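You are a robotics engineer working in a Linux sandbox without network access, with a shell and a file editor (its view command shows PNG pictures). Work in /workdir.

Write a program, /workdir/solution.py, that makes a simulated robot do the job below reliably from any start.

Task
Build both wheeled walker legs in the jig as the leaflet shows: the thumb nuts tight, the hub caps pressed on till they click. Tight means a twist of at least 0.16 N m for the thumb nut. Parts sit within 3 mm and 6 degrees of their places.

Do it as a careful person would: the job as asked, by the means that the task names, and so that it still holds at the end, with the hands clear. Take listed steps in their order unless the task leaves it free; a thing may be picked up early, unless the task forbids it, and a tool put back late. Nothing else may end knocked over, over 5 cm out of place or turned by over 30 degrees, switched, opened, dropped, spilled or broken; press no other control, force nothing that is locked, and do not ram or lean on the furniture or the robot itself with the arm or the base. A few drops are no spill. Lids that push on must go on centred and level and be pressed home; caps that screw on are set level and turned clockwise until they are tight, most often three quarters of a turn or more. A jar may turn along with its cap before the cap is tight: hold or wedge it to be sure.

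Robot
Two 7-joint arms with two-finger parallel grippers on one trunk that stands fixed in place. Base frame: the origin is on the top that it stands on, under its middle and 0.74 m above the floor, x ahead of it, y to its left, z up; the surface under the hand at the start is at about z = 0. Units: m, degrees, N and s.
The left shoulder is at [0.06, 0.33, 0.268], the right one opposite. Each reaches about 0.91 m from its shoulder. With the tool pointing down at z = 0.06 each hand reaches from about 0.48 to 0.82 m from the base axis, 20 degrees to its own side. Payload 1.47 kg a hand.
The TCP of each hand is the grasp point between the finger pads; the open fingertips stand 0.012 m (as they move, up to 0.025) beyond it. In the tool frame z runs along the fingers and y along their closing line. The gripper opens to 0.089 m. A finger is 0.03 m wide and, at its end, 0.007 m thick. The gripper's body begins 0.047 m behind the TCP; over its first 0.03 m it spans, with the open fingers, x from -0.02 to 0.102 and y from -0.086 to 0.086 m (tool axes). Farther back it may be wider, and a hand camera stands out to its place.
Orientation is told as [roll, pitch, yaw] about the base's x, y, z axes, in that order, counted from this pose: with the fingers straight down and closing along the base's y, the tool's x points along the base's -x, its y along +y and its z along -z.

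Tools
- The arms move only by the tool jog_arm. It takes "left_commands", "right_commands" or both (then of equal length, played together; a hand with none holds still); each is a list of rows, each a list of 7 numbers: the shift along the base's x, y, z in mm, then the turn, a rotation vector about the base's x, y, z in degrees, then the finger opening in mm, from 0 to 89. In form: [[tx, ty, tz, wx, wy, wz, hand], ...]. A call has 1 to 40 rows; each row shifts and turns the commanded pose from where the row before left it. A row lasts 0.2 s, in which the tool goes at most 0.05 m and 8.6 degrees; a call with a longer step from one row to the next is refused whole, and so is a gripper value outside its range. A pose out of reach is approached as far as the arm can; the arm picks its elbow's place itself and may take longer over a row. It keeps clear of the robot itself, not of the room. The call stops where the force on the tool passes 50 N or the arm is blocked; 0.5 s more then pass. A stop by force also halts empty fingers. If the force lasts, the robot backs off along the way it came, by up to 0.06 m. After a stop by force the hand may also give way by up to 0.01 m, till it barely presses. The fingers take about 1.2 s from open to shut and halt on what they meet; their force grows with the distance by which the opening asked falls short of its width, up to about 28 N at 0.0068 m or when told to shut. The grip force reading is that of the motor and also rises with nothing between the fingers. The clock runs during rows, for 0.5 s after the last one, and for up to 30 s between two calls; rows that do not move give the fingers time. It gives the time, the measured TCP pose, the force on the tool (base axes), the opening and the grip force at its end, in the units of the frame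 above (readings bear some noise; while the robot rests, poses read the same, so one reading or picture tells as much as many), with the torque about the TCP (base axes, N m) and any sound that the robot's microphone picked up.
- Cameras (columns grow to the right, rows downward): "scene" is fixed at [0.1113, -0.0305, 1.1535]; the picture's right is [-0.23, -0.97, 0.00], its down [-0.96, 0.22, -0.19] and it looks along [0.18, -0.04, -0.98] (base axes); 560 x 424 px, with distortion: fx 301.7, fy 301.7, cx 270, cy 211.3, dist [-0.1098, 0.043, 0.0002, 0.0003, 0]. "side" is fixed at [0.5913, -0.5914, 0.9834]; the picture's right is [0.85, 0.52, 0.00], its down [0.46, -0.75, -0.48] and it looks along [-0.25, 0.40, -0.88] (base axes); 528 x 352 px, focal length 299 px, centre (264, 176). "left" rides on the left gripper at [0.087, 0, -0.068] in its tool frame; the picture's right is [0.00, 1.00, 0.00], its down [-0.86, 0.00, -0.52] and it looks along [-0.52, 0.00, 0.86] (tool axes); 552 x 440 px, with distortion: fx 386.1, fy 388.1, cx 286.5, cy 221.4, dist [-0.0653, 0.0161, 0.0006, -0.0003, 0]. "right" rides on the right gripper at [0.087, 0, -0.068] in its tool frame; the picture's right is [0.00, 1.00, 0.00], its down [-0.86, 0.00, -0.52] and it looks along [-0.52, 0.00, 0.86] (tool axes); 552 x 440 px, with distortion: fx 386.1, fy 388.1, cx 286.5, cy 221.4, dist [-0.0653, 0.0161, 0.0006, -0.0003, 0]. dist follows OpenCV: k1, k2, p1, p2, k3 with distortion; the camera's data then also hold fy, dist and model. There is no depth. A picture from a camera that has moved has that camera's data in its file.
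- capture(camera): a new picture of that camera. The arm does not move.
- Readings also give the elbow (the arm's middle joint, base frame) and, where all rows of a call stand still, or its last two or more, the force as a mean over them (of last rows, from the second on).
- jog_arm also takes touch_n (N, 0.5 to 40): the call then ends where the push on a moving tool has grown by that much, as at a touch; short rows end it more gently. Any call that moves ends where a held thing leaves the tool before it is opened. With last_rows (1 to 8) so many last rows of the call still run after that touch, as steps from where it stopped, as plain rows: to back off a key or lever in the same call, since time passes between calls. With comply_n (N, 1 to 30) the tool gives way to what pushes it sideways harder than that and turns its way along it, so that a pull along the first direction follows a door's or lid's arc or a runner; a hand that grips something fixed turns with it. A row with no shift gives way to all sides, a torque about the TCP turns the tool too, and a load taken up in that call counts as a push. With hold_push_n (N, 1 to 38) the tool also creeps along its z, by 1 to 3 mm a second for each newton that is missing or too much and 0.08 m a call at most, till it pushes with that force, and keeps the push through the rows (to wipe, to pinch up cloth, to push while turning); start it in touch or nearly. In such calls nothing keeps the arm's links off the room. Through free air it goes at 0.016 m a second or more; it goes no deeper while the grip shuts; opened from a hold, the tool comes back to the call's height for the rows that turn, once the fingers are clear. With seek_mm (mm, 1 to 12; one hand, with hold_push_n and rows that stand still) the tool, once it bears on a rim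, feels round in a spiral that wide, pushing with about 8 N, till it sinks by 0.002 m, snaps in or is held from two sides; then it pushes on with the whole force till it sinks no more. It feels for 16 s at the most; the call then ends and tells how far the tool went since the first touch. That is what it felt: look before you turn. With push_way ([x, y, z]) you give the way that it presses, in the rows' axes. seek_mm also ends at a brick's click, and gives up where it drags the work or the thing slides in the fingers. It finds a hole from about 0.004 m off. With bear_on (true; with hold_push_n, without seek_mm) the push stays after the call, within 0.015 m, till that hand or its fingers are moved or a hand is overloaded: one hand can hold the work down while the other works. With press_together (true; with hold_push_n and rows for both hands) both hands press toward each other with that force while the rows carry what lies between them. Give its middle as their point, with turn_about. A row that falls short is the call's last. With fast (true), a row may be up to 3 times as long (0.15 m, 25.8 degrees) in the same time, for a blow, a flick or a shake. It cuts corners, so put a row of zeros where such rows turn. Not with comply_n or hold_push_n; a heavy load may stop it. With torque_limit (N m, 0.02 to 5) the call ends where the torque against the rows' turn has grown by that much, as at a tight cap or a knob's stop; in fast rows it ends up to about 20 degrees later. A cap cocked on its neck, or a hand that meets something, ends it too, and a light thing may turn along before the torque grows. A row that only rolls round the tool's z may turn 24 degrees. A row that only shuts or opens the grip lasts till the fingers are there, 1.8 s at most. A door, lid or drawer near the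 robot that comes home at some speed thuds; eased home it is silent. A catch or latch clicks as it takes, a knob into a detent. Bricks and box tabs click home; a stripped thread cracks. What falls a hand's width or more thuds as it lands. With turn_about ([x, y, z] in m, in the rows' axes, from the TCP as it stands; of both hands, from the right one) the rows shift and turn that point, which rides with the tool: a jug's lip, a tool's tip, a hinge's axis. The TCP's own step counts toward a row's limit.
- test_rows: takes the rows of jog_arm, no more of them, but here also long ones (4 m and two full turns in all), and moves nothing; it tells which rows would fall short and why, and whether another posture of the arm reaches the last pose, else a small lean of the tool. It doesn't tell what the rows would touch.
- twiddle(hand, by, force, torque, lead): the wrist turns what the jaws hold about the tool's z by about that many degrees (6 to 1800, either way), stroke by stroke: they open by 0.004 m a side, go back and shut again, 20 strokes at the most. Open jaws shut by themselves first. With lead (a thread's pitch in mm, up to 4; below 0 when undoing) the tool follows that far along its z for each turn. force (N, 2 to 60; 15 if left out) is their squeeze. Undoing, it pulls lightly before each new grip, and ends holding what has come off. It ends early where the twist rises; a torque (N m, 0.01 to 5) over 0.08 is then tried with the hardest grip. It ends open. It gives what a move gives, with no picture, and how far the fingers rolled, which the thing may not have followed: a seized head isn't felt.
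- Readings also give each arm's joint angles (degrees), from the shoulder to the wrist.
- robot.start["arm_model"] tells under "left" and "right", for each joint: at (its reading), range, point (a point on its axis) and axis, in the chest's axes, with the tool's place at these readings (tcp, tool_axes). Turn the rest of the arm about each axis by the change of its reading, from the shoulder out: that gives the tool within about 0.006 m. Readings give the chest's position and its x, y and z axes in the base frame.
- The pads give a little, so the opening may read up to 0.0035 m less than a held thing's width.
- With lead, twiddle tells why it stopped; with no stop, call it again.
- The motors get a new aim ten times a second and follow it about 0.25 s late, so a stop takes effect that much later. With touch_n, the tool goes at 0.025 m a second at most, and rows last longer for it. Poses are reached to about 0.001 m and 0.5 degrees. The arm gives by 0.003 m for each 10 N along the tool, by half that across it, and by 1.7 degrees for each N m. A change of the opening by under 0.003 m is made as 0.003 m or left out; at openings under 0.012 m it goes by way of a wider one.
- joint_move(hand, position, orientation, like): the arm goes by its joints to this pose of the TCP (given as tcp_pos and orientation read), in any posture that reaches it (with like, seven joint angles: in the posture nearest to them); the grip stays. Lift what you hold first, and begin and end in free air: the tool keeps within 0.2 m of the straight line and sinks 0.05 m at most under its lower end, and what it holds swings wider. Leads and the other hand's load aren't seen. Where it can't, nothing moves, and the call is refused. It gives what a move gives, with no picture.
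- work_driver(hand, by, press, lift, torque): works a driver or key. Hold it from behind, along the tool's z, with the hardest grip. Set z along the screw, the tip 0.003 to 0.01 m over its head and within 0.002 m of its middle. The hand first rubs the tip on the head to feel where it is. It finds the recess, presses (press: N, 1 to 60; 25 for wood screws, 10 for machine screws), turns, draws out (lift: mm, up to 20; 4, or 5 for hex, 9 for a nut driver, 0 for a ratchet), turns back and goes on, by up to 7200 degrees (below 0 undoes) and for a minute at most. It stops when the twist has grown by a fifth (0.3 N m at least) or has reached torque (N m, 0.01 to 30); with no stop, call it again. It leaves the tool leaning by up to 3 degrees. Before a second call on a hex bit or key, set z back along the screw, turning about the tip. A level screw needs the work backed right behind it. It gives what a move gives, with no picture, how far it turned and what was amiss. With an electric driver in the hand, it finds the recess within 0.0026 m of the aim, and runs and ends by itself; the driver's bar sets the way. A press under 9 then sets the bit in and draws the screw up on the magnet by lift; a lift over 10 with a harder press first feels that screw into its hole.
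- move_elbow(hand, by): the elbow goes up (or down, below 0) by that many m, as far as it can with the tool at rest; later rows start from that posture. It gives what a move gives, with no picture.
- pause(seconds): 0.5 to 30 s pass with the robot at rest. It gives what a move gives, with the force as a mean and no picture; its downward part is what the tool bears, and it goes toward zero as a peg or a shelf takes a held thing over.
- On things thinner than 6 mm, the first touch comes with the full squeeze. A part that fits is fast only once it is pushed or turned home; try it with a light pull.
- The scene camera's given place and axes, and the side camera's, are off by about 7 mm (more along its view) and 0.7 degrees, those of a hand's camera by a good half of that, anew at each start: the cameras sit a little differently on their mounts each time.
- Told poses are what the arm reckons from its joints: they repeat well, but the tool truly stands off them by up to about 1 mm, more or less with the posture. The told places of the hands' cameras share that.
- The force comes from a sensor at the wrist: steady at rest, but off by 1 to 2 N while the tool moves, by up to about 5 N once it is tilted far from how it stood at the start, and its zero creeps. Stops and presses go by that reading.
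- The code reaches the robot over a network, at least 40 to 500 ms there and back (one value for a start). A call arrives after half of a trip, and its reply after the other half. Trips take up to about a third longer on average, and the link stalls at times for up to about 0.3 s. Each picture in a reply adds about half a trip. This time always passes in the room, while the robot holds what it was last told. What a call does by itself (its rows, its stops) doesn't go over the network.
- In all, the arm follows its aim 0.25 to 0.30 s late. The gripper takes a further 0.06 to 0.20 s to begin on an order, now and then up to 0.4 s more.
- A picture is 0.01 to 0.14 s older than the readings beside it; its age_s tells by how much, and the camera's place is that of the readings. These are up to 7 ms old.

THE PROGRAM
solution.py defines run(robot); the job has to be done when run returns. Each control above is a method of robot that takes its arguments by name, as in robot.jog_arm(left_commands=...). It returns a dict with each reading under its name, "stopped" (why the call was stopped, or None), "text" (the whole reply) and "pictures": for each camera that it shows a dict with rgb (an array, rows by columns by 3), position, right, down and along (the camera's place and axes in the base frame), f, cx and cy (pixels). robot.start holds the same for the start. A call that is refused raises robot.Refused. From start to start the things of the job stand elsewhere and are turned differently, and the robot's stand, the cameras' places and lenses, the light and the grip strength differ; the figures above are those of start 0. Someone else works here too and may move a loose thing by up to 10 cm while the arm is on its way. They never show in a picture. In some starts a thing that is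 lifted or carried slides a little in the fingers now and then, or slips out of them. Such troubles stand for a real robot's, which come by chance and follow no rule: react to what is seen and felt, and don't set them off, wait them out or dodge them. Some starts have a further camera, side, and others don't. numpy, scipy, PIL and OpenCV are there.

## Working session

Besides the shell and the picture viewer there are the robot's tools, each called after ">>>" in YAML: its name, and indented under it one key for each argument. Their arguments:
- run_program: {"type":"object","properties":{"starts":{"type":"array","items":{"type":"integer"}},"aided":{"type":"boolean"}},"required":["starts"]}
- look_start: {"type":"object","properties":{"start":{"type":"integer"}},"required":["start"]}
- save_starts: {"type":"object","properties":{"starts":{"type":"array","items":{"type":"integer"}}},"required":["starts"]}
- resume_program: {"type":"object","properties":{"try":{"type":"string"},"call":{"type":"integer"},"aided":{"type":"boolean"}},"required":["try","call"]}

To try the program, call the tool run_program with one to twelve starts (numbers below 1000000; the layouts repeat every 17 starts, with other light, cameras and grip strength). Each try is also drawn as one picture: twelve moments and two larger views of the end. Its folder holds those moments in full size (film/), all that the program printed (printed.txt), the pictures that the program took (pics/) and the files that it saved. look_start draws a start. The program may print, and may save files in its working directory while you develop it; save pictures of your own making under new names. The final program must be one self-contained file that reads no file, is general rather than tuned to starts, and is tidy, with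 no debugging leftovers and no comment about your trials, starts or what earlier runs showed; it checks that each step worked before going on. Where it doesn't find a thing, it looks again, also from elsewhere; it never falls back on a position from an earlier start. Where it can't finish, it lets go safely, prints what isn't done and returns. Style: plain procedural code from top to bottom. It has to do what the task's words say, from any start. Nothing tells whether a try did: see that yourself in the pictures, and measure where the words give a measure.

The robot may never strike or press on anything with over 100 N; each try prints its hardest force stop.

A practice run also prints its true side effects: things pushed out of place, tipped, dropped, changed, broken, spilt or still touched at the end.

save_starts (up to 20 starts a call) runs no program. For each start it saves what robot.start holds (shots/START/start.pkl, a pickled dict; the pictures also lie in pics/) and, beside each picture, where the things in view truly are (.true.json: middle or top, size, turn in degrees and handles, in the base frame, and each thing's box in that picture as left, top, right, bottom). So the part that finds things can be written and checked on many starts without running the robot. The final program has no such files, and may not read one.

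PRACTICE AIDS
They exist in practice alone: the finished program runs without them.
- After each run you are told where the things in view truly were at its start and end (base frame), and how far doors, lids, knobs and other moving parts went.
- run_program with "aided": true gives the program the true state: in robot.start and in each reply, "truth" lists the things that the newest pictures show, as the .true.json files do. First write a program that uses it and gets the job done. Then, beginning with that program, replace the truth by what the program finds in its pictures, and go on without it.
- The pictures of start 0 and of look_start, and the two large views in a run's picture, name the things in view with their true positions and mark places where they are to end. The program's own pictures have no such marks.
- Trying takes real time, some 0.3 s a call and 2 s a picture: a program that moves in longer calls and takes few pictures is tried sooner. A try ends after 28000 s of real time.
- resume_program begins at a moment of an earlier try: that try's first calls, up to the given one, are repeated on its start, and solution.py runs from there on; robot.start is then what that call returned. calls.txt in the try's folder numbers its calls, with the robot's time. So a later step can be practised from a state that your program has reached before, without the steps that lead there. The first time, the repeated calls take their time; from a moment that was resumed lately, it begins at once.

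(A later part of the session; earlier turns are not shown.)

```bash
cd /workdir; cat src/e_job.py
```

```text
# ---------------------------------------------------------------- taking a part

SPARE = 0.013
STRADDLE = 0.013
TIGHT = 0.19
ROLLING = {"nut": 180, "bearing": 60}
STARTED = {"spacer": 0.004, "bearing": 0.004, "wheel": 0.008, "nut": 0.0015, "cap": 0.008}
TILTS = (20, 30, 40, 50)
TILT_RANGE = (-32, 56)


def others(thing):
    return [other for other in world.things if other is not thing]


def roomy(poses, opening, things, least=0.0015):
    """The poses at which the hand and its camera's view are clear of the things, with a penalty where only just."""
    if not poses:
        return []
    balls = np.vstack([gripper_balls(opening), WRIST_BALLS, chain(CAMERA_AT, (0.025, 0, -0.005), 0.008)])
    gaps = table_gap(np.array([balls[:, :3] @ R.T + p for p, R, _ in poses]), balls[:, 3], footprints(things))
    return [(p, R, penalty + 4 * max(1 - gap / 0.014, 0) ** 2) for (p, R, penalty), gap in zip(poses, gaps)
            if gap > least]


def grasp_poses(thing, tilts):
    """Tool poses to take a thing with: a leg across its tube with the camera away from the axle, others any way."""
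    part = PARTS[thing.kind]
    if thing.kind == "leg":
        ways = [(on_thing(thing, (x, 0, 0)), thing.yaw + 180, tilt, 60 * abs(x + 0.01) + tilt / 10)
                for x in np.arange(-0.06, 0.045, 0.01) for tilt in tilts]
    else:
        ways = [(thing.p, yaw, tilt, tilt / 10) for yaw in range(0, 360, 10) for tilt in tilts]
    poses = []
    for foot, yaw, tilt, penalty in ways:
        R = tool_axes(yaw, tilt)
        tips = foot + UP * (part.hold + 0.007 * np.sin(np.radians(tilt))) + R[:, 0] * 0.008 * (tilt > 0)
        poses.append((tips - R[:, 2] * tip_depth(part.width), R, penalty))
    return poses


def grip_on(thing, hand, p, R):
    """Where a thing lies in the tool frame when it is taken at a pose."""
    return SimpleNamespace(hand=hand, thing=thing, at=R.T @ (thing.p - p), axes=R.T @ spin(thing.yaw))


def plan_holding(grip, hand, opening, poses, **options):
    """The best posture for one of the poses, as if the hand had this grip and opening."""
    kept = world.opening, world.grip
    world.opening, world.grip = {**world.opening, hand: opening}, grip
    plan = choose_posture(hand, poses, top=HOVER, **options) if poses else None
    world.opening, world.grip = kept
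    return plan


def plan_grasp(thing, among, hand, tilts=(0,)):
    """The best posture for a hand to take a thing from among others, with the fingers closer in where it is tight."""
    if apart(thing.p, SHOULDER[hand]) < 0.72:
        for spare in (SPARE, 0.008, 0.0045):
            opening = PARTS[thing.kind].width + spare
            poses = roomy(grasp_poses(thing, tilts), opening, among)
            plan = poses and plan_holding(grip_on(thing, hand, *poses[len(poses) // 2][:2]), hand, opening, poses)
            if plan:
                plan.thing, plan.opening, plan.cost = thing, opening, plan.cost + 400 * (SPARE - spare)
                return plan
    return None


def within_reach(thing, among, hands=HANDS):
    return any(plan_grasp(thing, among, hand) for hand in sorted(hands, key=lambda h: apart(thing.p, SHOULDER[h])))


def carrying(grip, foot, yaw):
    """The tool's pose with the held part standing upright at a place."""
    R = spin(yaw) @ grip.axes.T
    return foot - R @ grip.at, R


def foot_of(grip):
    return tcp(grip.hand) + axes_of(grip.hand) @ grip.at


def fit_held(view, grip):
    """The grip with the part where the picture shows it between the fingers.

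    Only a leg is long enough to show in one picture how deep and how level it is held.
    """
    def scene(x):
        at, axes = grip.at + x[:3], turn([0, x[3], x[4]]) @ grip.axes
        return [(view, (corners @ axes.T + at) @ view.tool_R.T + view.tool_p, tint)
                for corners, tint in LOOKS[grip.thing.kind]]

    spread = (0.004, 0.002, 0.004, 0.05, 0.01) if grip.thing.kind == "leg" else (0.004, 0.0005, 1e-6, 1e-6, 1e-6)
    x, seen, found = fit(scene, np.zeros(5), spread, (16, 10, 6, 3, 2, 2))
    return SimpleNamespace(**{**vars(grip), "at": grip.at + x[:3], "axes": turn([0, x[3], 0]) @ grip.axes,
                              "match": seen @ found / max(seen.sum(), 1e-6)})


def squeeze(hand, kind):
    set_fingers(hand, PARTS[kind].width - 0.008)


def let_go(hand, kind):
    world.grip = None
    set_fingers(hand, PARTS[kind].width + SPARE)


def lift(grip):
    world.grip, rises = grip, [0.002, 0.004, 0.006, 0.010]
    rest = max(HOVER - tcp(grip.hand)[2] - sum(rises), 0.001)
    jog(grip.hand, [(UP * step, STILL) for step in rises + [rest / 6] * 6])


def descend(hand, p, R, step, force):
    """Goes down to a pose and corrects the way on it; tells whether it got there without meeting anything."""
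    for share in (0.4, 1.0):
        if glide(hand, at_height(p, tcp(hand)[2] + share * (p[2] - tcp(hand)[2])), R, step=step, touch_n=force):
            return False
    return np.linalg.norm(tcp(hand) - p) < 0.0025


def take(plan):
    """Goes to a thing, looks at it closely and lifts it; tells whether it did, or has to plan anew."""
    hand, R, kind, part = plan.hand, plan.R, plan.thing.kind, PARTS[plan.thing.kind]
    grip, expected = grip_on(plan.thing, hand, plan.p, R), new_thing(kind, plan.thing.p, plan.thing.yaw)
    set_fingers(hand, 0.089)
    if not travel(plan):
        log("no way")
        return False
    high = look(hand)
    notice(high)
    thing = grip.thing = min(loose(kind), key=lambda other: apart(other.p, expected.p), default=None)
    if thing is None or apart(thing.p, expected.p) > 0.006 or abs(wrap(thing.yaw - expected.yaw)) > 4:
        log("moved", thing and vars(thing))
        return False
    p, R = carrying(grip, thing.p, thing.yaw)
    world.opening[hand] = plan.opening
    if (not roomy([(p, R, 0)], plan.opening, others(thing), least=-0.0005)
            or glide(hand, p + UP * (part.height + 0.010), R, step=0.005, touch_n=8)):
        log("no room")
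        return False
    low = look(hand, close=True)
    near = refine([low], thing, reaches=(14, 8, 4, 2.5, 2))
    both = refine([high, low], near, rise_spread=0.0005)
    log(kind, hand, "high", mm(thing.p), round(thing.yaw, 2), "low", mm(near.p - thing.p), f"m{near.match:.2f} s{near.seen:.2f}", "both", mm(both.p - thing.p), f"m{both.match:.2f}", true_of(thing))
    if not still_there(low, near):
        forget(thing)
        return False
    if apart(near.p, thing.p) > 0.003:
        thing.p, thing.yaw = near.p, near.yaw
        return False
    p, R = carrying(grip, both.p, both.yaw)
    if not descend(hand, p, R, 0.003, 4):
        log("blocked", mm(tcp(hand) - p))
        world.barred[hand].append(plan.joints)
        return False
    squeeze(hand, kind)
    if not holds(hand, kind):
        log("bad width", width_of(hand))
        let_go(hand, kind)
        return False
    view = look(hand, close=True)
    grip.at = view.tool_R.T @ (both.p - view.tool_p) * [1, 0, 1]
    grip.first = fit_held(view, grip)
    log("gripped", width_of(hand), world.now[hand + "_finger_force"], "at", mm(grip.at), "seen", mm(grip.first.at - grip.at), round(grip.first.match, 2))
    if grip.first.match < 0.3:
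        let_go(hand, kind)
        return False
    grip.at += (grip.first.at - grip.at) * [0.5, 0.5, 0]
    world.things.remove(thing)
    lift(grip)
    return True


def has_slid(view, grip):
    """Whether the held part is no longer where it was when it was gripped."""
    now = fit_held(view, grip)
    log("   held", mm(now.at - grip.first.at), round(now.match, 2))
    return now.match < 0.3 or np.linalg.norm(now.at - grip.first.at) > 0.001


def plan_carry(grip, places, among, **options):
    """The best posture to set the held part down in, at one of the places (foot, yaw, penalty)."""
    opening = PARTS[grip.thing.kind].width + SPARE
    poses = roomy([(*carrying(grip, foot, yaw), penalty) for foot, yaw, penalty in places], opening, among)
    plan = plan_holding(grip, grip.hand, opening, poses, **options)
    if plan:
        plan.foot, plan.yaw = plan.p + plan.R @ grip.at, np.degrees(np.arctan2(*(plan.R @ grip.axes)[1::-1, 0]))
    return plan


def plan_fitting(grip, pocket, seat):
    """The best posture to bring the held part to its seat in."""
    kind = grip.thing.kind
    if kind == "leg":
        return plan_carry(grip, [(on_thing(world.jig, (0, pocket, seat)), world.jig.yaw, 0)], others(grip.thing))
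    beside = [other for other in others(grip.thing) if other not in world.stacks[pocket][1:]]
    for backing, penalty in ((0.062, 0), (0.028, 6)):
        places = [(at_height(axle_of(pocket), seat), yaw, penalty) for yaw in range(0, 360, 10)]
        plan = plan_carry(grip, places, beside, rolling=ROLLING.get(kind, 0), backing=backing)
        if plan:
            return plan
    return None


# ---------------------------------------------------------------- making room

def axle_of(pocket):
    stack = world.stacks[pocket]
    return on_thing(stack[0], (AXLE_X, 0, 0)) if stack else on_thing(world.jig, (AXLE_X, pocket, 0))


def wheels_to_come():
    return [new_thing("wheel", at_height(axle_of(pocket), dict(STEPS)["wheel"])) for pocket in world.stacks]


def free_round(thing, among):
    """The gap between a thing and other things as seen from above; none if it is not well on the table."""
    balls = part_balls(thing.kind)
    centres = on_thing(thing, balls[:, :3]) * [1, 1, 0]
    return table_gap(centres[None], balls[:, 3], footprints(among))[0] * on_table(centres, 0.055).all()


def put_aside(grip, hands=HANDS):
    """Sets the held part down on a free place of the table from which one of these hands can take it from above."""
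    hand, kind = grip.hand, grip.thing.kind
    grid = np.dstack([*np.mgrid[-0.3:0.31:0.03, -0.51:0.52:0.03], np.zeros((21, 35))]).reshape(-1, 3) + world.jig.p
    grid = grid[on_table(grid, 0.055) & (grid[:, 0] > 0.16)]
    for _ in range(10):
        among, places = world.things + wheels_to_come(), []
        for p in grid:
            penalty = 4 * apart(p, tcp(hand)) + 16 * sum((apart(p, SHOULDER[h]) - 0.45) ** 2 for h in {hand, *hands})
            for yaws in np.arange(0, 360, 20).reshape(18 if kind == "leg" else 1, -1):
                gap = free_round(new_thing(kind, p, yaws[0]), among)
                places += [(p, yaw, penalty + 4 * max(1 - gap / 0.07, 0)) for yaw in yaws if gap > 0.02]
        plan = plan_carry(grip, sorted(places, key=lambda place: place[2])[:450], among)
        if plan is None:
            break
        thing = new_thing(kind, at_height(plan.foot, 0), plan.yaw)
        grid = grid[np.linalg.norm(grid - thing.p, axis=1) > 0.05]
        if not within_reach(thing, among, hands) or not travel(plan):
            continue
        notice(look(hand), but=kind)
        if free_round(thing, world.things) < 0.015:
            continue
        if lower(hand, plan.p[2] + 0.02, 0.005, 4):
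            lower(hand, plan.p[2] - 0.012, 0.001, 3)
        log("put aside", kind, mm(thing.p), "foot", mm(foot_of(grip)))
        if foot_of(grip)[2] < 0.03:
            let_go(hand, kind)
            world.things.append(thing)
            glide(hand, tcp(hand) - axes_of(hand)[:, 2] * 0.025, step=0.008)
            return rise(hand)
    raise Stuck(f"there is no free place to set a {kind} down")


def shaded(thing, wheel):
    """Whether a thing could no longer be taken once a wheel hangs on its axle."""
    if apart(thing.p, wheel.p) > 0.2:
        return False
    among = [other for other in others(thing) if other.built or other.kind != "wheel"]
    return (apart(thing.p, wheel.p) < PARTS["wheel"].radius + PARTS[thing.kind].radius + 0.016
            or not within_reach(thing, among + [wheel]))


# ---------------------------------------------------------------- standing a fallen part up

def corner_depth(offset, depth, tilt):
    """How far a fingertip's corner reaches below a point that lies so far off the tip's middle and so deep in the grip."""
    s, c = sin_cos(tilt)
    return depth * c + 0.015 * abs(s) + offset * s


def righting(fallen, R, at, final, drop, penalty):
    """A way to take a fallen part with the tool's axes R and its middle at a place between the fingertips.

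    The grip counts as upright when the tool has the final axes, and its foot as so far below the middle.
    """
    at = at + UP * tip_depth(PARTS[fallen.kind].width)
    return SimpleNamespace(p=fallen.middle - R @ at, R=R, penalty=penalty, at=at - final[2] * drop, axes=final.T)


def leg_rightings(leg):
    """Ways to take a fallen leg across its tube, and to roll it about that towards upright."""
    x, y, z = leg.axes[:, 0]
    level = spin(np.degrees(np.arctan2(y, x))) @ turn([0, -np.arcsin(z), 0])
    roll = np.degrees(np.arctan2(-level[:, 1] @ leg.axes[:, 2], level[:, 2] @ leg.axes[:, 2]))
    for first in {np.clip(roll, -most, most) for most in (0, 10, 20)}:
        last = np.clip(first - roll, -45, 45)
        left = roll - first + last
        R, final = (turn(np.radians([lean, 0, 0])) @ tool_axes(180) for lean in (first, last))
        depth = np.interp(max(abs(first), abs(last) / 2), [0, 20], [0.009, 0.004])
        for along in np.arange(-0.06, 0.045, 0.01):
            yield righting(leg, level @ R, np.array([-along, 0, -depth]), final, underside("leg", left),
                           60 * abs(along + 0.01) + abs(left) / 4 + abs(last) / 25)


def round_rightings(fallen):
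    """Ways to take a fallen round part across its rim, and to tilt it about the closing line towards upright."""
    kind, part, (x, y, z) = fallen.kind, PARTS[fallen.kind], fallen.axes[:, 2]
    lean, heading = lean_of(fallen.axes), np.degrees(np.arctan2(y, x))
    height = underside(kind, lean)
    rim = np.linspace(0.003 * (kind == "nut"), part.height, 20) - part.height / 2
    ways = [(heading, lean), (heading + 180, -lean)]
    if abs(z) > 0.995:
        ways = [(yaw, sign * lean) for yaw in range(0, 360, 20) for sign in (1, -1)]
    for yaw, lean in ways:
        for tilt in [lean] if kind == "wheel" else np.arange(TILT_RANGE[0], TILT_RANGE[1] + 1, 8):
            for aim in (0, 180, -180) if kind in REVERSIBLE else (0,):
                last = np.clip(tilt - lean + aim, *TILT_RANGE)
                left, (s, c), choices = lean - aim - tilt + last, sin_cos(lean - tilt), []
                for offset in [0] if kind == "wheel" else np.arange(-3, 4) * 0.004:
                    depth = min(part.height / 2 - part.hold + 0.002 * abs(s),
                                (height - 0.0015 - corner_depth(offset, 0, tilt)) / sin_cos(tilt)[1])
                    held = np.ptp(rim) * np.mean((depth + rim * c > 0.0015) & (np.abs(offset - rim * s) < 0.0135))
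                    fall = max(corner_depth(offset, depth, last) + 0.001 - underside(kind, left), 0)
                    if held > 0.0032:
                        choices.append((400 * (fall + max(0.009 - held, 0)) + 30 * abs(offset), offset, depth, fall))
                if choices and TILT_RANGE[0] <= tilt <= TILT_RANGE[1]:
< truncated lines 320-437 >
...umprod(free).sum()) - 1)


def wring_down(hand, p):
    """Works a tight part down its axle to a height by twisting it to and fro in a hard grip, under a light push."""
    world.opening[hand] = 0.0
    for _ in range(12):
        here = tcp(hand)
        if here[2] < p[2]:
            break
        ahead, back = (min(roll_room(hand, way, 50, at_height(here, p[2])), 45) for way in (1, -1))
        swings = (rolls(-ahead - back) + rolls(ahead + back)) * (1 if here[2] < p[2] + 0.010 else 2)
        jog(hand, [((p - here) * [0.5, 0.5, 0], STILL)] + rolls(ahead) + swings + rolls(-ahead), hold_push_n=9)
        log("   wrung", mm(tcp(hand) - p), force_on(hand), world.now[hand + "_wrist_torque"], width_of(hand))
        if here[2] - tcp(hand)[2] < 0.001:
            break


def press_home(hand, thing, R):
    """Presses a part down with the fingertips, which straddle the axle; tells how far above its seat it ends."""
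    part, opening = PARTS[thing.kind], 0.0 if thing.kind == "cap" else STRADDLE
    p = thing.p + UP * (part.height + tip_depth(opening))
    glide(hand, at_height(tcp(hand), p[2] + 0.036), R)
    set_fingers(hand, opening)
    if width_of(hand) > opening + 0.004:
        let_go(hand, thing.kind)
        return 0.036
    glide(hand, p + UP * 0.032, R, step=0.003)
    lower(hand, p[2] - 0.004, 0.002, 3)
    return press(hand, p, R, 42 if thing.kind == "cap" else 12, 42)


def in_place(hand, thing):
    """Lifts the hand off a part and tells whether that sits where it should, seen if need be from other sides."""
    glide(hand, at_height(tcp(hand), AXLE_TOP + 0.055))
    world.opening[hand] = 0.089
    glide(hand, at_height(tcp(hand), HOVER))
    for way, most in ((1, 0), (1, 60), (-1, 120)):
        if most:
            jog(hand, rolls(way * roll_room(hand, way, most, tcp(hand))))
        seen = refine([look(hand, close=True)], thing, LOOKS[thing.kind][:None if thing.kind == "leg" else 1])
        log(thing.kind, "in place?", mm(seen.p - thing.p), round(seen.yaw - thing.yaw, 2), f"m{seen.match:.2f} s{seen.seen:.2f}", true_of(thing))
        if seen.match > 0.45 and apart(seen.p, thing.p) < 0.003 and abs(seen.yaw - thing.yaw) < 2:
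            if thing.kind == "leg":
                thing.p, thing.yaw = seen.p, seen.yaw
            return True
    return False


def lay_leg(grip, pocket, seat):
    """Lays the held leg between the blocks of a pocket, whose lead-ins centre it; tells whether it lies there."""
    hand, leg, yaw = grip.hand, grip.thing, world.jig.yaw
    foot = on_thing(world.jig, (0, pocket, seat))
    for _ in range(4):
        glide(hand, *carrying(grip, foot + UP * 0.05, yaw))
        now = fit_held(look(hand, close=True), grip)
        log("   held", mm(now.at - grip.at), round(now.match, 2), np.round(Rotation.from_matrix(now.axes @ grip.axes.T).as_rotvec(degrees=True), 2))
        if now.match < 0.6:
            break
        grip.at, grip.axes = now.at * [1, 0, 1], now.axes
        for over in (0.028, 0.018):
            glide(hand, *carrying(grip, foot + UP * over, yaw), step=0.008)
        lower(hand, tcp(hand)[2] - 0.021, 0.001, 4)
        log("leg down", mm(foot_of(grip) - foot), force_on(hand), world.now[hand + "_wrist_torque"], world.now[hand + "_orientation"])
        if foot_of(grip)[2] < seat + 0.0125:
            let_go(hand, "leg")
            leg.p, leg.yaw = foot, yaw
            now = fit_held(look(hand, close=True), grip_on(leg, hand, tcp(hand), axes_of(hand)))
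            higher_end = foot_of(now)[2] + 0.135 * abs(axes_of(hand)[2] @ now.axes[:, 0])
            log("   released", mm(foot_of(now) - foot), mm(higher_end - seat), round(now.match, 2), true_of(new_thing("leg", foot)))
            if now.match > 0.6 and higher_end < seat + 0.005:
                return in_place(hand, leg) or recover("leg", foot)
            squeeze(hand, "leg")
            world.grip = grip
    return put_aside(grip)


def find_axle(views, pocket):
    """The foot of the leg under an axle, from what shows of the axle and of the last part on it."""
    leg, top = world.stacks[pocket][0], world.stacks[pocket][-1]
    above = UP * (top.p[2] - leg.p[2])
    shapes = [(corners + above, tint) for corners, tint in LOOKS[top.kind][:1] if top is not leg]
    if top.kind == "nut":
        shapes += [(corners + above, tint) for corners, tint in LOOKS["nut"][1:]]
    else:
        shaft = lathe((0.004, above[2] + PARTS[top.kind].height), (0.004, AXLE_TOP - 0.0015), (0.0029, AXLE_TOP))
        shapes += [(shaft, None), (circle(0.0029, AXLE_TOP), None)]
    return refine(views, new_thing("axle", axle_of(pocket)), shapes, reaches=(6, 3, 2, 2), rise_spread=0.0005)


def over_axle(grip, pocket, seat):
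    """Brings the held part just over an axle's tip and gives the tool's pose with it seated.

    Gives None where the part has slid in the fingers or the axle does not show.
    """
    hand, kind = grip.hand, grip.thing.kind
    top = axle_of(pocket) + UP * AXLE_TOP
    p, R = carrying(grip, top + UP * 0.022, grip.yaw)
    views = []
    for back in (grip.backing, 0.0)[:1 if kind in ("wheel", "cap") else 2]:
        glide(hand, p - R[:, 0] * back, R)
        views.append(look(hand, close=True))
    if has_slid(views[-1], grip):
        return None
    axle = find_axle(views, pocket)
    log("axle", mm(R.T @ (axle.p - axle_of(pocket))), f"m{axle.match:.2f} s{axle.seen:.2f}", mm(axle.p))
    if axle.match < 0.35 or apart(axle.p, top) > 0.005:
        return None
    for over in (0.016, 0.009, 0.005):
        p, R = carrying(grip, at_height(axle.p, top[2] + over), grip.yaw)
        glide(hand, p, R, step=0.015 if over > 0.01 else 0.004)
    log("   approach", mm(tcp(hand) - p), np.round(twist_to(hand, R), 2))
    return carrying(grip, at_height(axle.p, seat), grip.yaw)


def twist_on(hand):
    return float(world.now[hand + "_wrist_torque"][2])


def wind_back(hand, p, most):
    """Opens the fingers from the nut and rolls back, to stand upright at p."""
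    set_fingers(hand, PARTS["nut"].width + 0.009)
    upright = np.degrees(np.cross(axes_of(hand)[:, 2], -UP))
    jog(hand, [((p - tcp(hand)) / 3, upright / 3)] * 3 + rolls(-roll_room(hand, -1, most, p)))


def tighten(hand, p):
    """Turns a snug nut on with the hardest grip until it is tight or the fingers slip; gives the greatest twist."""
    wind_back(hand, p, 110)
    zero, peak = twist_on(hand), 0.0
    set_fingers(hand, 0.0)
    for step in range(roll_room(hand, 1, 110, p) // 5 if holds(hand, "nut") else 0):
        jog(hand, [(STILL, -UP * 2.5)] * 2)
        twist = twist_on(hand) - zero
        peak = max(peak, twist)
        log("   tighten", f"twist {twist:.2f}", zero, mm(tcp(hand) - p), force_on(hand), width_of(hand), world.now[hand + "_finger_force"])
        if peak > TIGHT + 0.04 or (peak > TIGHT and twist < peak - 0.03) or (step > 3 and peak < 0.04):
            break
    return peak


def screw_down(hand, p):
    """Turns the nut in the fingers down its thread stroke by stroke, gripping anew at p; tells whether it got tight."""
    tries = 0
    for _ in range(40):
        ahead = roll_room(hand, 1, 320, p)
        snug = jog(hand, [(-UP * 0.0015, STILL)] + rolls(ahead), torque_limit=0.1)
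        log("   stroke", ahead, bool(snug), mm(tcp(hand) - p), force_on(hand), world.now[hand + "_wrist_torque"], width_of(hand), joints_of(hand))
        while snug and tries < 6:
            twist, tries = tighten(hand, p), tries + 1
            if twist > TIGHT:
                return True
            snug = twist > 0.1
        wind_back(hand, p, 320)
        squeeze(hand, "nut")
        if tries == 6 or not holds(hand, "nut"):
            break
    return False


def enter(grip, pocket, seat):
    """Starts the held part on an axle's tip and gives the tool's pose with it seated, or None if it does not go on."""
    hand, kind, tip = grip.hand, grip.thing.kind, axle_of(pocket)[2] + AXLE_TOP
    for _ in range(4):
        seated = over_axle(grip, pocket, seat)
        if seated is None:
            break
        on_tip = seated[0] + UP * (tip - seat)
        lower(hand, on_tip[2] - 0.010, 0.001, 3)
        log("entered", mm(foot_of(grip) - at_height(seated[0] + seated[1] @ grip.at, 0)), force_on(hand))
        if kind in ROLLING:
            wring_down(hand, on_tip - UP * STARTED[kind])
        if tcp(hand)[2] < on_tip[2] - STARTED[kind]:
            return seated
        glide(hand, tcp(hand) + UP * 0.022)
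    return None


def thread(grip, pocket, seat):
    """Puts the held part on an axle and brings it home; tells whether it is there."""
    hand, thing, kind, under = grip.hand, grip.thing, grip.thing.kind, world.stacks[pocket][-1]
    world.heard = ""
    seated = enter(grip, pocket, seat)
    if seated is None:
        return put_aside(grip)
    (p, R), world.grip = seated, None
    thing.p = at_height(p + R @ grip.at, seat)
    if kind == "nut":
        tight = screw_down(hand, at_height(thing.p, p[2]))
        let_go(hand, kind)
        if not (in_place(hand, thing) and tight):
            raise Stuck("a nut does not get tight")
        return True
    if kind == "bearing":
        wring_down(hand, p + UP * (max(under.p[2] + PARTS[under.kind].height - PARTS[kind].hold - seat, 0) + 0.002))
    else:
        if tcp(hand)[2] > p[2] + 0.012:
            glide(hand, p + UP * 0.008, R, step=0.004, touch_n=5)
        lower(hand, p[2] - 0.002, 0.001, 4)
    home = kind in ("spacer", "wheel") and tcp(hand)[2] < p[2] + 0.0012
    log("let go", mm(tcp(hand) - p), force_on(hand))
    let_go(hand, kind)
    for _ in range(2):
        if not home:
            above = press_home(hand, thing, R)
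            home = clicked() if kind == "cap" else abs(above) < 0.003
            log("pressed", mm(above), world.heard)
    if not (in_place(hand, thing) and home):
        raise Stuck(f"a {kind} does not go home")
    return True


# ---------------------------------------------------------------- the job

def next_plan(kind, seat, pocket):
    """Which thing to take next for a step; if it is only to be put aside, also the hands that are to fit it later."""
    if not loose(kind):
        for view in survey([kind], [], near=world.lost_at.get(kind)):
            notice(view)
    if not loose(kind):
        recover(kind, world.lost_at.get(kind, world.jig.p))
    if kind == "wheel":
        wheel = wheels_to_come()[list(world.stacks).index(pocket)]
        for thing in world.things:
            if not thing.built and thing.kind not in ("board", "wheel") and shaded(thing, wheel):
                for tilts in ((0,), TILTS):
                    plan = cheapest(plan_grasp(thing, others(thing), hand, tilts) for hand in HANDS)
                    if plan:
                        return plan, HANDS
    choice = loose(kind)
    pose = min(grasp_poses(choice[0], (0,)), key=lambda pose: pose[2])[:2]
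    fitting = {hand: plan_fitting(grip_on(choice[0], hand, *pose), pocket, seat) for hand in HANDS}
    able = [hand for hand in HANDS if fitting[hand]]
    if not able:
        raise Stuck(f"neither hand can bring a {kind} to its place")
    for tilts in ((0,), TILTS):
        plans = list(filter(None, (plan_grasp(thing, others(thing), hand, tilts)
                                   for thing in choice for hand in HANDS)))
        for plan in plans:
            plan.cost += 8 * apart(plan.thing.p, axle_of(pocket))
            plan.cost += fitting[plan.hand].cost if plan.hand in able else 40
        if plans:
            plan = cheapest(plans)
            return plan, able if tilts == TILTS or plan.hand not in able else None
    raise Stuck(f"no {kind} is within reach")


def bring(grip, pocket, seat):
    """Carries the held part to the jig and fits it; tells whether it is in its place."""
    for _ in range(3):
        plan = plan_fitting(grip, pocket, seat)
        if plan and travel(plan, ROLLING.get(grip.thing.kind, 0)):
            grip.yaw, grip.backing = plan.yaw, plan.backing
            return (lay_leg if grip.thing.kind == "leg" else thread)(grip, pocket, seat)
    return put_aside(grip)


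def start_afresh():
    world.barred, world.visited = {hand: [] for hand in HANDS}, {hand: [] for hand in HANDS}


def build_step(kind, seat, pocket):
    """Fits one part, and tries again where it was moved, slipped or did not go on."""
    start_afresh()
    for _ in range(14):
        plan, takers = next_plan(kind, seat, pocket)
        try:
            grip = take(plan) and world.grip
            if grip and (put_aside(grip, takers) if takers else bring(grip, pocket, seat)):
                grip.thing.built = True
                world.stacks[pocket].append(grip.thing)
                world.things.append(grip.thing)
                return
        except Dropped:
            recover(plan.thing.kind, give_up_grip())
        rise(plan.hand)
    raise Stuck(f"a {kind} could not be fitted")


def get_ready():
    """Finds the jig, how the cameras sit on the hands, the leaflet and the parts."""
    start_afresh()
    first = {camera: make_view(picture, camera) for camera, picture in world.now["pictures"].items()}
    world.jig = find_jig(list(first.values()))
    world.leaflet = new_thing("leaflet", on_thing(world.jig, (0.17, 0, 0)))
    world.leaflet.half_width = 0.30
    views = tour("left") + tour("right")
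    calibrate(views)
    views = [mounted(view, world.mount[view.camera]) for view in [first[hand] for hand in HANDS] + views]
    find_leaflet()
    for view in views:
        notice(view)
    for view in survey(list(PARTS), views):
        notice(view)


def clear_away():
    """Sets down what is still held and takes both hands clear."""
    if world.grip:
        hand, kind = world.grip.hand, world.grip.thing.kind
        try:
            put_aside(world.grip)
        except (Stuck, Dropped, world.robot.Refused):
            world.grip = None
            lower(hand, 0.02, 0.004, 3)
            let_go(hand, kind)
    for hand in HANDS:
        rise(hand)
        set_fingers(hand, 0.089)
        p = at_height(tcp(hand), HOVER + 0.08)
        q, found = solve_joints(hand, p, axes_of(hand), joints_of(hand))
        if found[0] and arm_gap(hand, q, [joints_of(OTHER[hand])])[0] > 0.015:
            rise(hand, p[2])


def run(robot):
    world.robot, world.now, world.heard, world.grip = robot, robot.start, "", None
    world.rng, world.things, world.lost_at = np.random.default_rng(0), [], {}
    world.stacks = {POCKET_Y: [], -POCKET_Y: []}
    world.opening, world.mount = dict.fromkeys(HANDS, 0.089), dict.fromkeys(HANDS, np.zeros(6))
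    todo = [(kind, seat, pocket) for kind, seat in STEPS for pocket in world.stacks]
    try:
        get_ready()
        while todo:
            build_step(*todo[0])
            todo.pop(0)
        print("Both walker legs are built.")
    except (Stuck, robot.Refused) as why:
        rest = ", ".join(f"{'left' if pocket > 0 else 'right'} {kind}" for kind, _, pocket in todo)
        print(f"Not finished: {why}. Still to be fitted: {rest}.")
    clear_away()
```

```bash
cd /workdir; sed -n 316,442p src/e_job.py
```

```text
                    fall = max(corner_depth(offset, depth, last) + 0.001 - underside(kind, left), 0)
                    if held > 0.0032:
                        choices.append((400 * (fall + max(0.009 - held, 0)) + 30 * abs(offset), offset, depth, fall))
                if choices and TILT_RANGE[0] <= tilt <= TILT_RANGE[1]:
                    penalty, offset, depth, fall = min(choices)
                    penalty += np.interp(abs(left), [0, 15, 100, 108], [0, 0.4, 22, 30]) + (abs(tilt) + abs(last)) / 40
                    yield righting(fallen, tool_axes(yaw, tilt), np.array([offset, 0, -depth]), tool_axes(0, last),
                                   underside(kind, left) + fall, penalty)


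def pick_up(fallen):
    """Takes a fallen part so that setting it down turns it towards upright; tells whether it did."""
    kind, plans = fallen.kind, []
    ways = sorted(leg_rightings(fallen) if kind == "leg" else round_rightings(fallen), key=lambda way: way.penalty)
    for some in (ways[:len(ways) // 6 + 3], ways):
        for spare, hand in [(spare, hand) for spare in (SPARE, 0.007) for hand in HANDS]:
            opening = PARTS[kind].width + spare
            poses = roomy([(way.p, way.R, way.penalty) for way in some], opening, world.things, least=0.0005)
            if plan := plan_holding(None, hand, opening, poses):
                plan.opening, plan.cost = opening, plan.cost + 400 * (SPARE - spare)
                plans.append(plan)
    plan = cheapest(plans)
    log("pick up", len(ways), plan and (plan.hand, round(plan.cost, 1), plan.opening, mm(plan.p), np.round(plan.R[2], 2)))
    if plan is None or not travel(plan):
        return False
    hand, way = plan.hand, next(way for way in ways if np.allclose(way.p, plan.p) and np.allclose(way.R, plan.R))
    world.opening[hand] = plan.opening
    for back, step in ((0.035, 0.005), (0.012, 0.003), (0.0, 0.001)):
        if glide(hand, way.p - way.R[:, 2] * back, way.R, step=step, touch_n=4):
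            break
    log("   at it", mm(tcp(hand) - way.p), force_on(hand), "final", np.round(way.axes[:, 2], 2), mm(way.at))
    if np.linalg.norm(tcp(hand) - way.p) < 0.004:
        squeeze(hand, kind)
        log("   width", width_of(hand))
        if holds(hand, kind):
            lift(SimpleNamespace(hand=hand, thing=new_thing(kind, fallen.middle), at=way.at, axes=way.axes))
            return True
        let_go(hand, kind)
    glide(hand, way.p - way.R[:, 2] * 0.035, step=0.008)
    rise(hand)
    return False


def standing(fallen):
    """The fallen part as a thing on the table or on a peg, if it stands upright there."""
    foot = fallen.middle - UP * PARTS[fallen.kind].height / 2
    reversible = fallen.kind in REVERSIBLE
    upright = fallen.axes[2, 2] > 0.997 or (reversible and fallen.axes[2, 2] < -0.997)
    for level in (0.0, PEG_SEAT)[:1 + reversible]:
        if upright and abs(foot[2] - level) < 0.004 and not over_jig(foot):
            return new_thing(fallen.kind, at_height(foot, level), np.degrees(np.arctan2(*fallen.axes[1::-1, 0])))
    return None


def recover(kind, near):
    """Finds a part that has got away and, turn by turn, brings it to stand upright on the table."""
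    for _ in range(7):
        fallen = search(kind, near)
        if fallen is None:
            raise Stuck(f"a {kind} cannot be found")
        if thing := standing(fallen):
            world.things.append(thing)
            return
        near = fallen.middle
        try:
            if pick_up(fallen):
                put_aside(world.grip)
                near = world.things.pop().p
        except Dropped:
            near = give_up_grip()
    raise Stuck(f"a fallen {kind} cannot be stood up")


def give_up_grip():
    """Opens and raises the hand that has lost its part; gives where it was."""
    hand, kind = world.grip.hand, world.grip.thing.kind
    place = foot_of(world.grip)
    log("DROPPED", kind, mm(place))
    let_go(hand, kind)
    rise(hand)
    return place


# ---------------------------------------------------------------- putting a part in its place

def clicked():
    return "snap" in world.heard or "click" in world.heard


def press(hand, p, R, least, most):
    """Pushes straight down until the tool is at a pose and pushes with least, or it clicks, or the push reaches most.

    The loaded arm gives way sideways, which each step takes out. It ends unloaded and tells how far above the pose.
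    """
    zero, aim, twisted, sank = force_on(hand), tcp(hand), STILL, 0.0
    for _ in range(32):
        here, push = tcp(hand), force_on(hand) - zero
        above = here[2] - p[2]
        log("   press", mm(here - p), np.round(push, 1), np.round(twist_to(hand, R), 1), width_of(hand))
        if push[2] > most or above < -0.004 or (above < 0.0008 and push[2] >= least) or clicked():
            break
        shift, twist = 0.8 * (p - here + 0.00015 * push), 0.6 * twist_to(hand, R)
        shift[2] = -0.002 - min(0.0001 * max(push[2], 0) + min(sank, max(above, 0)), 0.0003 * (most - push[2]))
        if move_by(hand, shift, twist, 0.002):
            return above
        aim, twisted, sank = aim + shift, twisted + twist, max(here[2] - tcp(hand)[2], 0)
    if push[2] > 3:
        move_by(hand, here - aim, -twisted, 0.003)
    return above


def roll_room(hand, way, most, p):
    """How far the tool can roll at a place close by, clockwise for way 1 and anticlockwise for way -1."""
    path = list(solve_joints(hand, p, axes_of(hand), joints_of(hand))[0])
    for angle in range(10, most + 1, 10):
        q, found = solve_joints(hand, p, spin(-way * angle) @ axes_of(hand), path[-1], 6)
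        if not found[0]:
            break
        path.append(q[0])
    gap, slack = arm_gap(hand, path, [joints_of(OTHER[hand])]), slack_of(np.array(path), 6)
    free = (gap > min(gap[0] - 0.001, 0.008)) & (slack > min(slack[0] - 1, 5))
    return 10 * (int(np.cumprod(free).sum()) - 1)


def wring_down(hand, p):
    """Works a tight part down its axle to a height by twisting it to and fro in a hard grip, under a light push."""
    world.opening[hand] = 0.0
```

```bash
cd /workdir; cat src/f_search.py; cat src/x_exp3.py
```

```text
# ---------------------------------------------------------------- finding a part that has fallen

SLATE = np.array([-1.0, 0, 0.5])
TUBE = circle(0.0127, 0, 24)[:, [2, 0, 1]] + UP * 0.014
REVERSIBLE = ("spacer", "bearing")


def lying_leg_probes():
    ends = [((x, s * 0.004), (x, s * 0.030)) for x in (-0.125, -0.105, 0.118, 0.127) for s in (-1, 1)]
    ends += [((x, 0), (beyond, 0)) for x, beyond in ((-0.125, -0.149), (-0.105, -0.081), (0.12, 0.096), (0.125, 0.149))]
    tube = [((x, 0), (x, s * 0.0125), WHITE / 0.4) for x in np.linspace(-0.08, 0.095, 5) for s in (-1, 1)]
    return [(a, b, SLATE / 0.4) for a, b in ends] + tube


# Like PROBES, for a part that may lie any way.
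PATCHES = {
    "leg": (0.014, np.arange(0, 360, 2), lying_leg_probes()),
    "wheel": (0.018, [0], ring_probes(0.030, 0.056, -BRIGHT, 0.6, 24)),
    "cap": (0.013, [0], ring_probes(0.010, 0.036, BLUE, 0.6)),
    "nut": (0.006, [0], ring_probes(0.006, 0.020, YELLOW, 0.5)),
    "bearing": (0.0035, [0], ring_probes(0.004, 0.017, PINK, 0.08)),
    "spacer": (0.006, [0], ring_probes(0.003, 0.014, WHITE, 0.3)),
}

# Like LOOKS, for a part that may lie any way, and with whether a shape shows only from above (1) or from below (-1).
FORMS = {
    "leg": [(box(-0.135, -0.095, -0.016, 0.016, 0, 0.028), SLATE, 0),
            (box(0.110, 0.135, -0.014, 0.014, 0, 0.028), SLATE, 0),
            (np.vstack([TUBE + [x, 0, 0] for x in (-0.095, 0.11)]), None, 0),
            (lathe((0.004, 0.028), (0.004, AXLE_TOP))[::3] + [AXLE_X, 0, 0], None, 0)]
    + [(corners, tint, 1) for corners, tint in LOOKS["leg"]],
    "spacer": [(*LOOKS["spacer"][0], 0)]
    + [(corners * [1, 1, side > 0], tint, side) for corners, tint in LOOKS["spacer"][1:] for side in (1, -1)],
    "bearing": [(lathe((0.011, 0), (0.011, 0.007)), None, 0)]
    + [(corners * [1, 1, side > 0], tint, side) for corners, tint in LOOKS["bearing"] for side in (1, -1)],
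    "wheel": [(corners, tint, 1) for corners, tint in LOOKS["wheel"]],
    "nut": [(LOOKS["nut"][0][0], None, 0), (*LOOKS["nut"][1], 1),
            (circle(0.0041, 0), -BRIGHT, -1), (circle(0.008, 0), None, -1)],
    "cap": [(*LOOKS["cap"][0], 0), (circle(0.0205, 0), -BRIGHT, -1)],
}


def without_known(view, kind):
    """The view with the known things hidden that could be taken for a part of this kind."""
    alike = [thing for thing in world.things
             if thing.kind == kind or not (thing.built or thing.kind in ("leg", "wheel", "board"))]
    shapes = [np.vstack([rim_of(thing), rim_of(thing) - UP * PARTS[thing.kind].height]) for thing in alike]
    return SimpleNamespace(**{**vars(view), "clear": view.clear * mask(view, shapes)})


def sin_cos(degrees):
    return np.sin(np.radians(degrees)), np.cos(np.radians(degrees))


def lean_of(axes):
    return np.degrees(np.arccos(np.clip(axes[2, 2], -1, 1)))


def underside(kind, lean):
    """How far a leaning part reaches below its middle."""
    s, c = sin_cos(lean)
    return PARTS[kind].radius * abs(s) + PARTS[kind].height / 2 * abs(c)


def fit_fallen(views, kind, middle, axes):
    """A part fitted to the views in place and attitude; its proof grows with the outlines that are found."""
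    centre, flat = UP * PARTS[kind].height / 2, kind != "leg" and abs(axes[2, 2]) == 1
    for reaches in ((10, 6, 4), (3, 2, 2)):
        facing = [(view.p - middle) @ axes[:, 2] / np.linalg.norm(view.p - middle) for view in views]
        shapes = [(view, corners - centre, tint) for view, cosine in zip(views, facing)
                  for corners, tint, side in FORMS[kind] if side == 0 or side * cosine > 0.25]
        if not shapes:
            return Thing(proof=0)

        def scene(x):
            turned = turn(x[3:]) @ axes
            return [(view, corners @ turned.T + x[:3], tint) for view, corners, tint in shapes]

        x, seen, found = fit(scene, [*middle, 0, 0, 0], [0.005] * 3 + [1e-6 if flat else 0.2] * 3, reaches)
        middle, axes = x[:3], turn(x[3:]) @ axes
    sizes = np.sqrt([np.ptp(corners, axis=0).sum() for _, corners, _ in shapes])
    afloat = middle[2] - underside(kind, lean_of(axes)) - support(middle)
    likely = 1.15 + 0.25 * np.exp(-(afloat / 0.002) ** 2) if flat else 1.0
    return Thing(kind=kind, middle=middle - UP * 0.5 * afloat * (abs(afloat) < 0.003), axes=axes,
                 proof=likely * (seen * sizes / sizes[0]) @ (found - 0.35))


def attitudes(guess):
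    """Ways in which a part may lie, to start fitting from."""
    if guess.kind == "leg":
        return [spin(guess.yaw + yaw) @ turn([roll, 0, 0]) for yaw in (0, 180) for roll in np.arange(-3, 4) * 0.55]
    leans = (25,) if guess.kind == "wheel" else (40, 80) if guess.kind in REVERSIBLE else (45, 90, 135)
    flat = [np.eye(3)] + [DOWN] * (guess.kind in ("nut", "cap"))
    return flat + [tool_axes(yaw, lean) @ DOWN for lean in leans for yaw in range(0, 360, 45)]


def make_out(views, kind, p):
    """How a part lies near a place, if the views show one there."""
    reach, feet = (0.09, np.arange(5) * 0.012) if kind == "leg" else (0.035, np.arange(28) * 0.004)
    guesses = []
    for signs in [PATCHES] + [PROBES] * (kind != "leg"):
        spotted = [guess for foot in feet
                   for guess in spot(views, kind, foot, 0.3, (p[:2] - reach, p[:2] + reach), signs)[:1]]
        guesses += sorted(spotted, key=lambda guess: -guess.score)[:2]
    fits = [fit_fallen(views, kind, guess.p + UP * PARTS[kind].height / 2, axes)
            for guess in guesses for axes in attitudes(guess)]
    log("make_out", kind, mm(p), [view.n for view in views], [round(guess.score, 2) for guess in guesses], told(fits))
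    return max((fitted for fitted in fits if fitted.proof > 1.2), key=lambda fitted: fitted.proof, default=None)


def views_of(p, height):
    """Views of a place from three sides."""
    views, hands = [], HANDS
    for side in (0, 120, 240):
        poses = [(at_height(p, height) + tool_axes(side + more) @ [0.3 * height + back, aside, 0],
                  tool_axes(side + more), abs(more) / 20 + 25 * abs(back) + 25 * abs(aside))
                 for more in range(-50, 51, 10) for back in (-0.06, 0, 0.07) for aside in (-0.07, 0, 0.07)]
        plan = best_plan(hands, poses)
        if plan and travel(plan):
            hands = [plan.hand]
            set_fingers(plan.hand, 0.089)
            views.append(look(plan.hand))
    return views


def search(kind, near):
    """How a part lies, or None: it is sought near a place first, and then wherever a picture hints at one."""
    views, tried, hints = [], [], [(1.0, near)]
    further = survey([kind], views, near)
    while len(tried) < 14:
        hints = [(score, p) for score, p in hints if all(apart(p, other) > 0.025 for other in tried)]
        score, p = max(hints, key=lambda hint: hint[0], default=(0, None))
        if score > 0.8 - 0.015 * len(views):
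            tried.append(p)
            fresh = views_of(p, 0.29 if kind == "leg" else HOVER)
            views += fresh
        elif view := next(further, None):
            fresh, p = [view], None
        else:
            break
        for view in fresh:
            notice(view, but=kind)
        fresh = [without_known(view, kind) for view in fresh]
        if p is not None and len(fresh) > 1 and (fallen := make_out(fresh, kind, p)):
            return fallen
        hints += [(guess.score - 0.3 * apart(guess.p, near), guess.p) for view in fresh
                  for guess in spot([view], kind, 0.006, 0.4, signs=PROBES if kind in REVERSIBLE else PATCHES)
                  if on_table(guess.p) and not behind_leaflet(view, guess.p)]
    return None


# practice only: let parts fall, and recover them
def truths(kind):
    DEV.calls += 1
    return [(t['centre'], t['tilt']) for t in world.robot.capture(camera='scene').get('truth', []) if NAME.get(t['name']) == kind]


def drop_one(kind, rng, on_axle=False):
    start_afresh()
    for _ in range(4):
        plan = cheapest(plan_grasp(t, others(t), h) for t in loose(kind) for h in HANDS)
        if plan is None:
            return
        if take(plan):
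            break
        rise(plan.hand)
    else:
        return
    grip, hand = world.grip, plan.hand
    if on_axle:
        pocket = POCKET_Y if hand == 'left' else -POCKET_Y
        fitting = plan_fitting(grip, pocket, dict(STEPS)[kind])
        if fitting and travel(fitting):
            grip.yaw, grip.backing = fitting.yaw, fitting.backing
            if kind == 'leg':
                glide(hand, *carrying(grip, on_thing(world.jig, (0, pocket + 0.006, 0.07)), world.jig.yaw + 2))
            else:
                over_axle(grip, pocket, dict(STEPS)[kind])
    else:
        lean = rng.uniform(38, 56)
        R = (turn(axes_of(hand)[:, 0] * np.radians(lean * rng.choice([-1, 1]))) if kind == 'leg' else turn(axes_of(hand)[:, 1] * np.radians(lean * (kind != 'wheel' or 0.3)))) @ axes_of(hand)
        p = at_height(tcp(hand), rng.uniform(0.08, 0.13))
        for share in (1, 0.6, 0):
            Rs = turn(share * Rotation.from_matrix(R @ axes_of(hand).T).as_rotvec()) @ axes_of(hand)
            q, found = solve_joints(hand, p, Rs, joints_of(hand))
            if found[0] and arm_gap(hand, q, [joints_of(OTHER[hand])])[0] > 0.015 and np.abs(q - joints_of(hand)).max() < 90 and roomy([(p, Rs, 0)], 0.05, world.things):
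                glide(hand, p, Rs, touch_n=6)
                break
    near = give_up_grip()
    call('pause', seconds=1)
    log('===== FELL', kind, on_axle, truths(kind))
    try:
        recover(kind, near)
        log('RECOVERED', kind, mm(world.things[-1].p), truths(kind))
    except Stuck as why:
        log('STUCK', why, truths(kind))
        clear_away()


def run(robot):
    import traceback
    world.robot, world.now, world.heard, world.grip = robot, robot.start, "", None
    world.rng, world.things, world.lost_at = np.random.default_rng(0), [], {}
    world.stacks = {POCKET_Y: [], -POCKET_Y: []}
    world.opening, world.mount = dict.fromkeys(HANDS, 0.089), dict.fromkeys(HANDS, np.zeros(6))
    key = int(abs(sum(robot.start['pictures']['left']['position'])) * 1e5)
    rng = np.random.default_rng(key)
    get_ready()
    checkpoint('0')
    todo = [[('nut', 0), ('leg', 0), ('cap', 0), ('spacer', 0)],
            [('cap', 0), ('nut', 0), ('leg', 1), ('bearing', 0)],
            [('nut', 0), ('nut', 0), ('wheel', 0), ('cap', 0)],
            [('legs', 0), ('spacer', 1), ('nut', 1), ('bearing', 1)]][key % 4]
    for kind, on_axle in todo:
        if world.now['clock'] > 750:
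            break
        try:
            if kind == 'legs':
                for pocket in world.stacks:
                    build_step('leg', 0.012, pocket)
            else:
                drop_one(kind, rng, on_axle)
        except Exception:
            log('CRASH', traceback.format_exc())
            world.grip = None
            for hand in HANDS:
                rise(hand)
    log('END')
```

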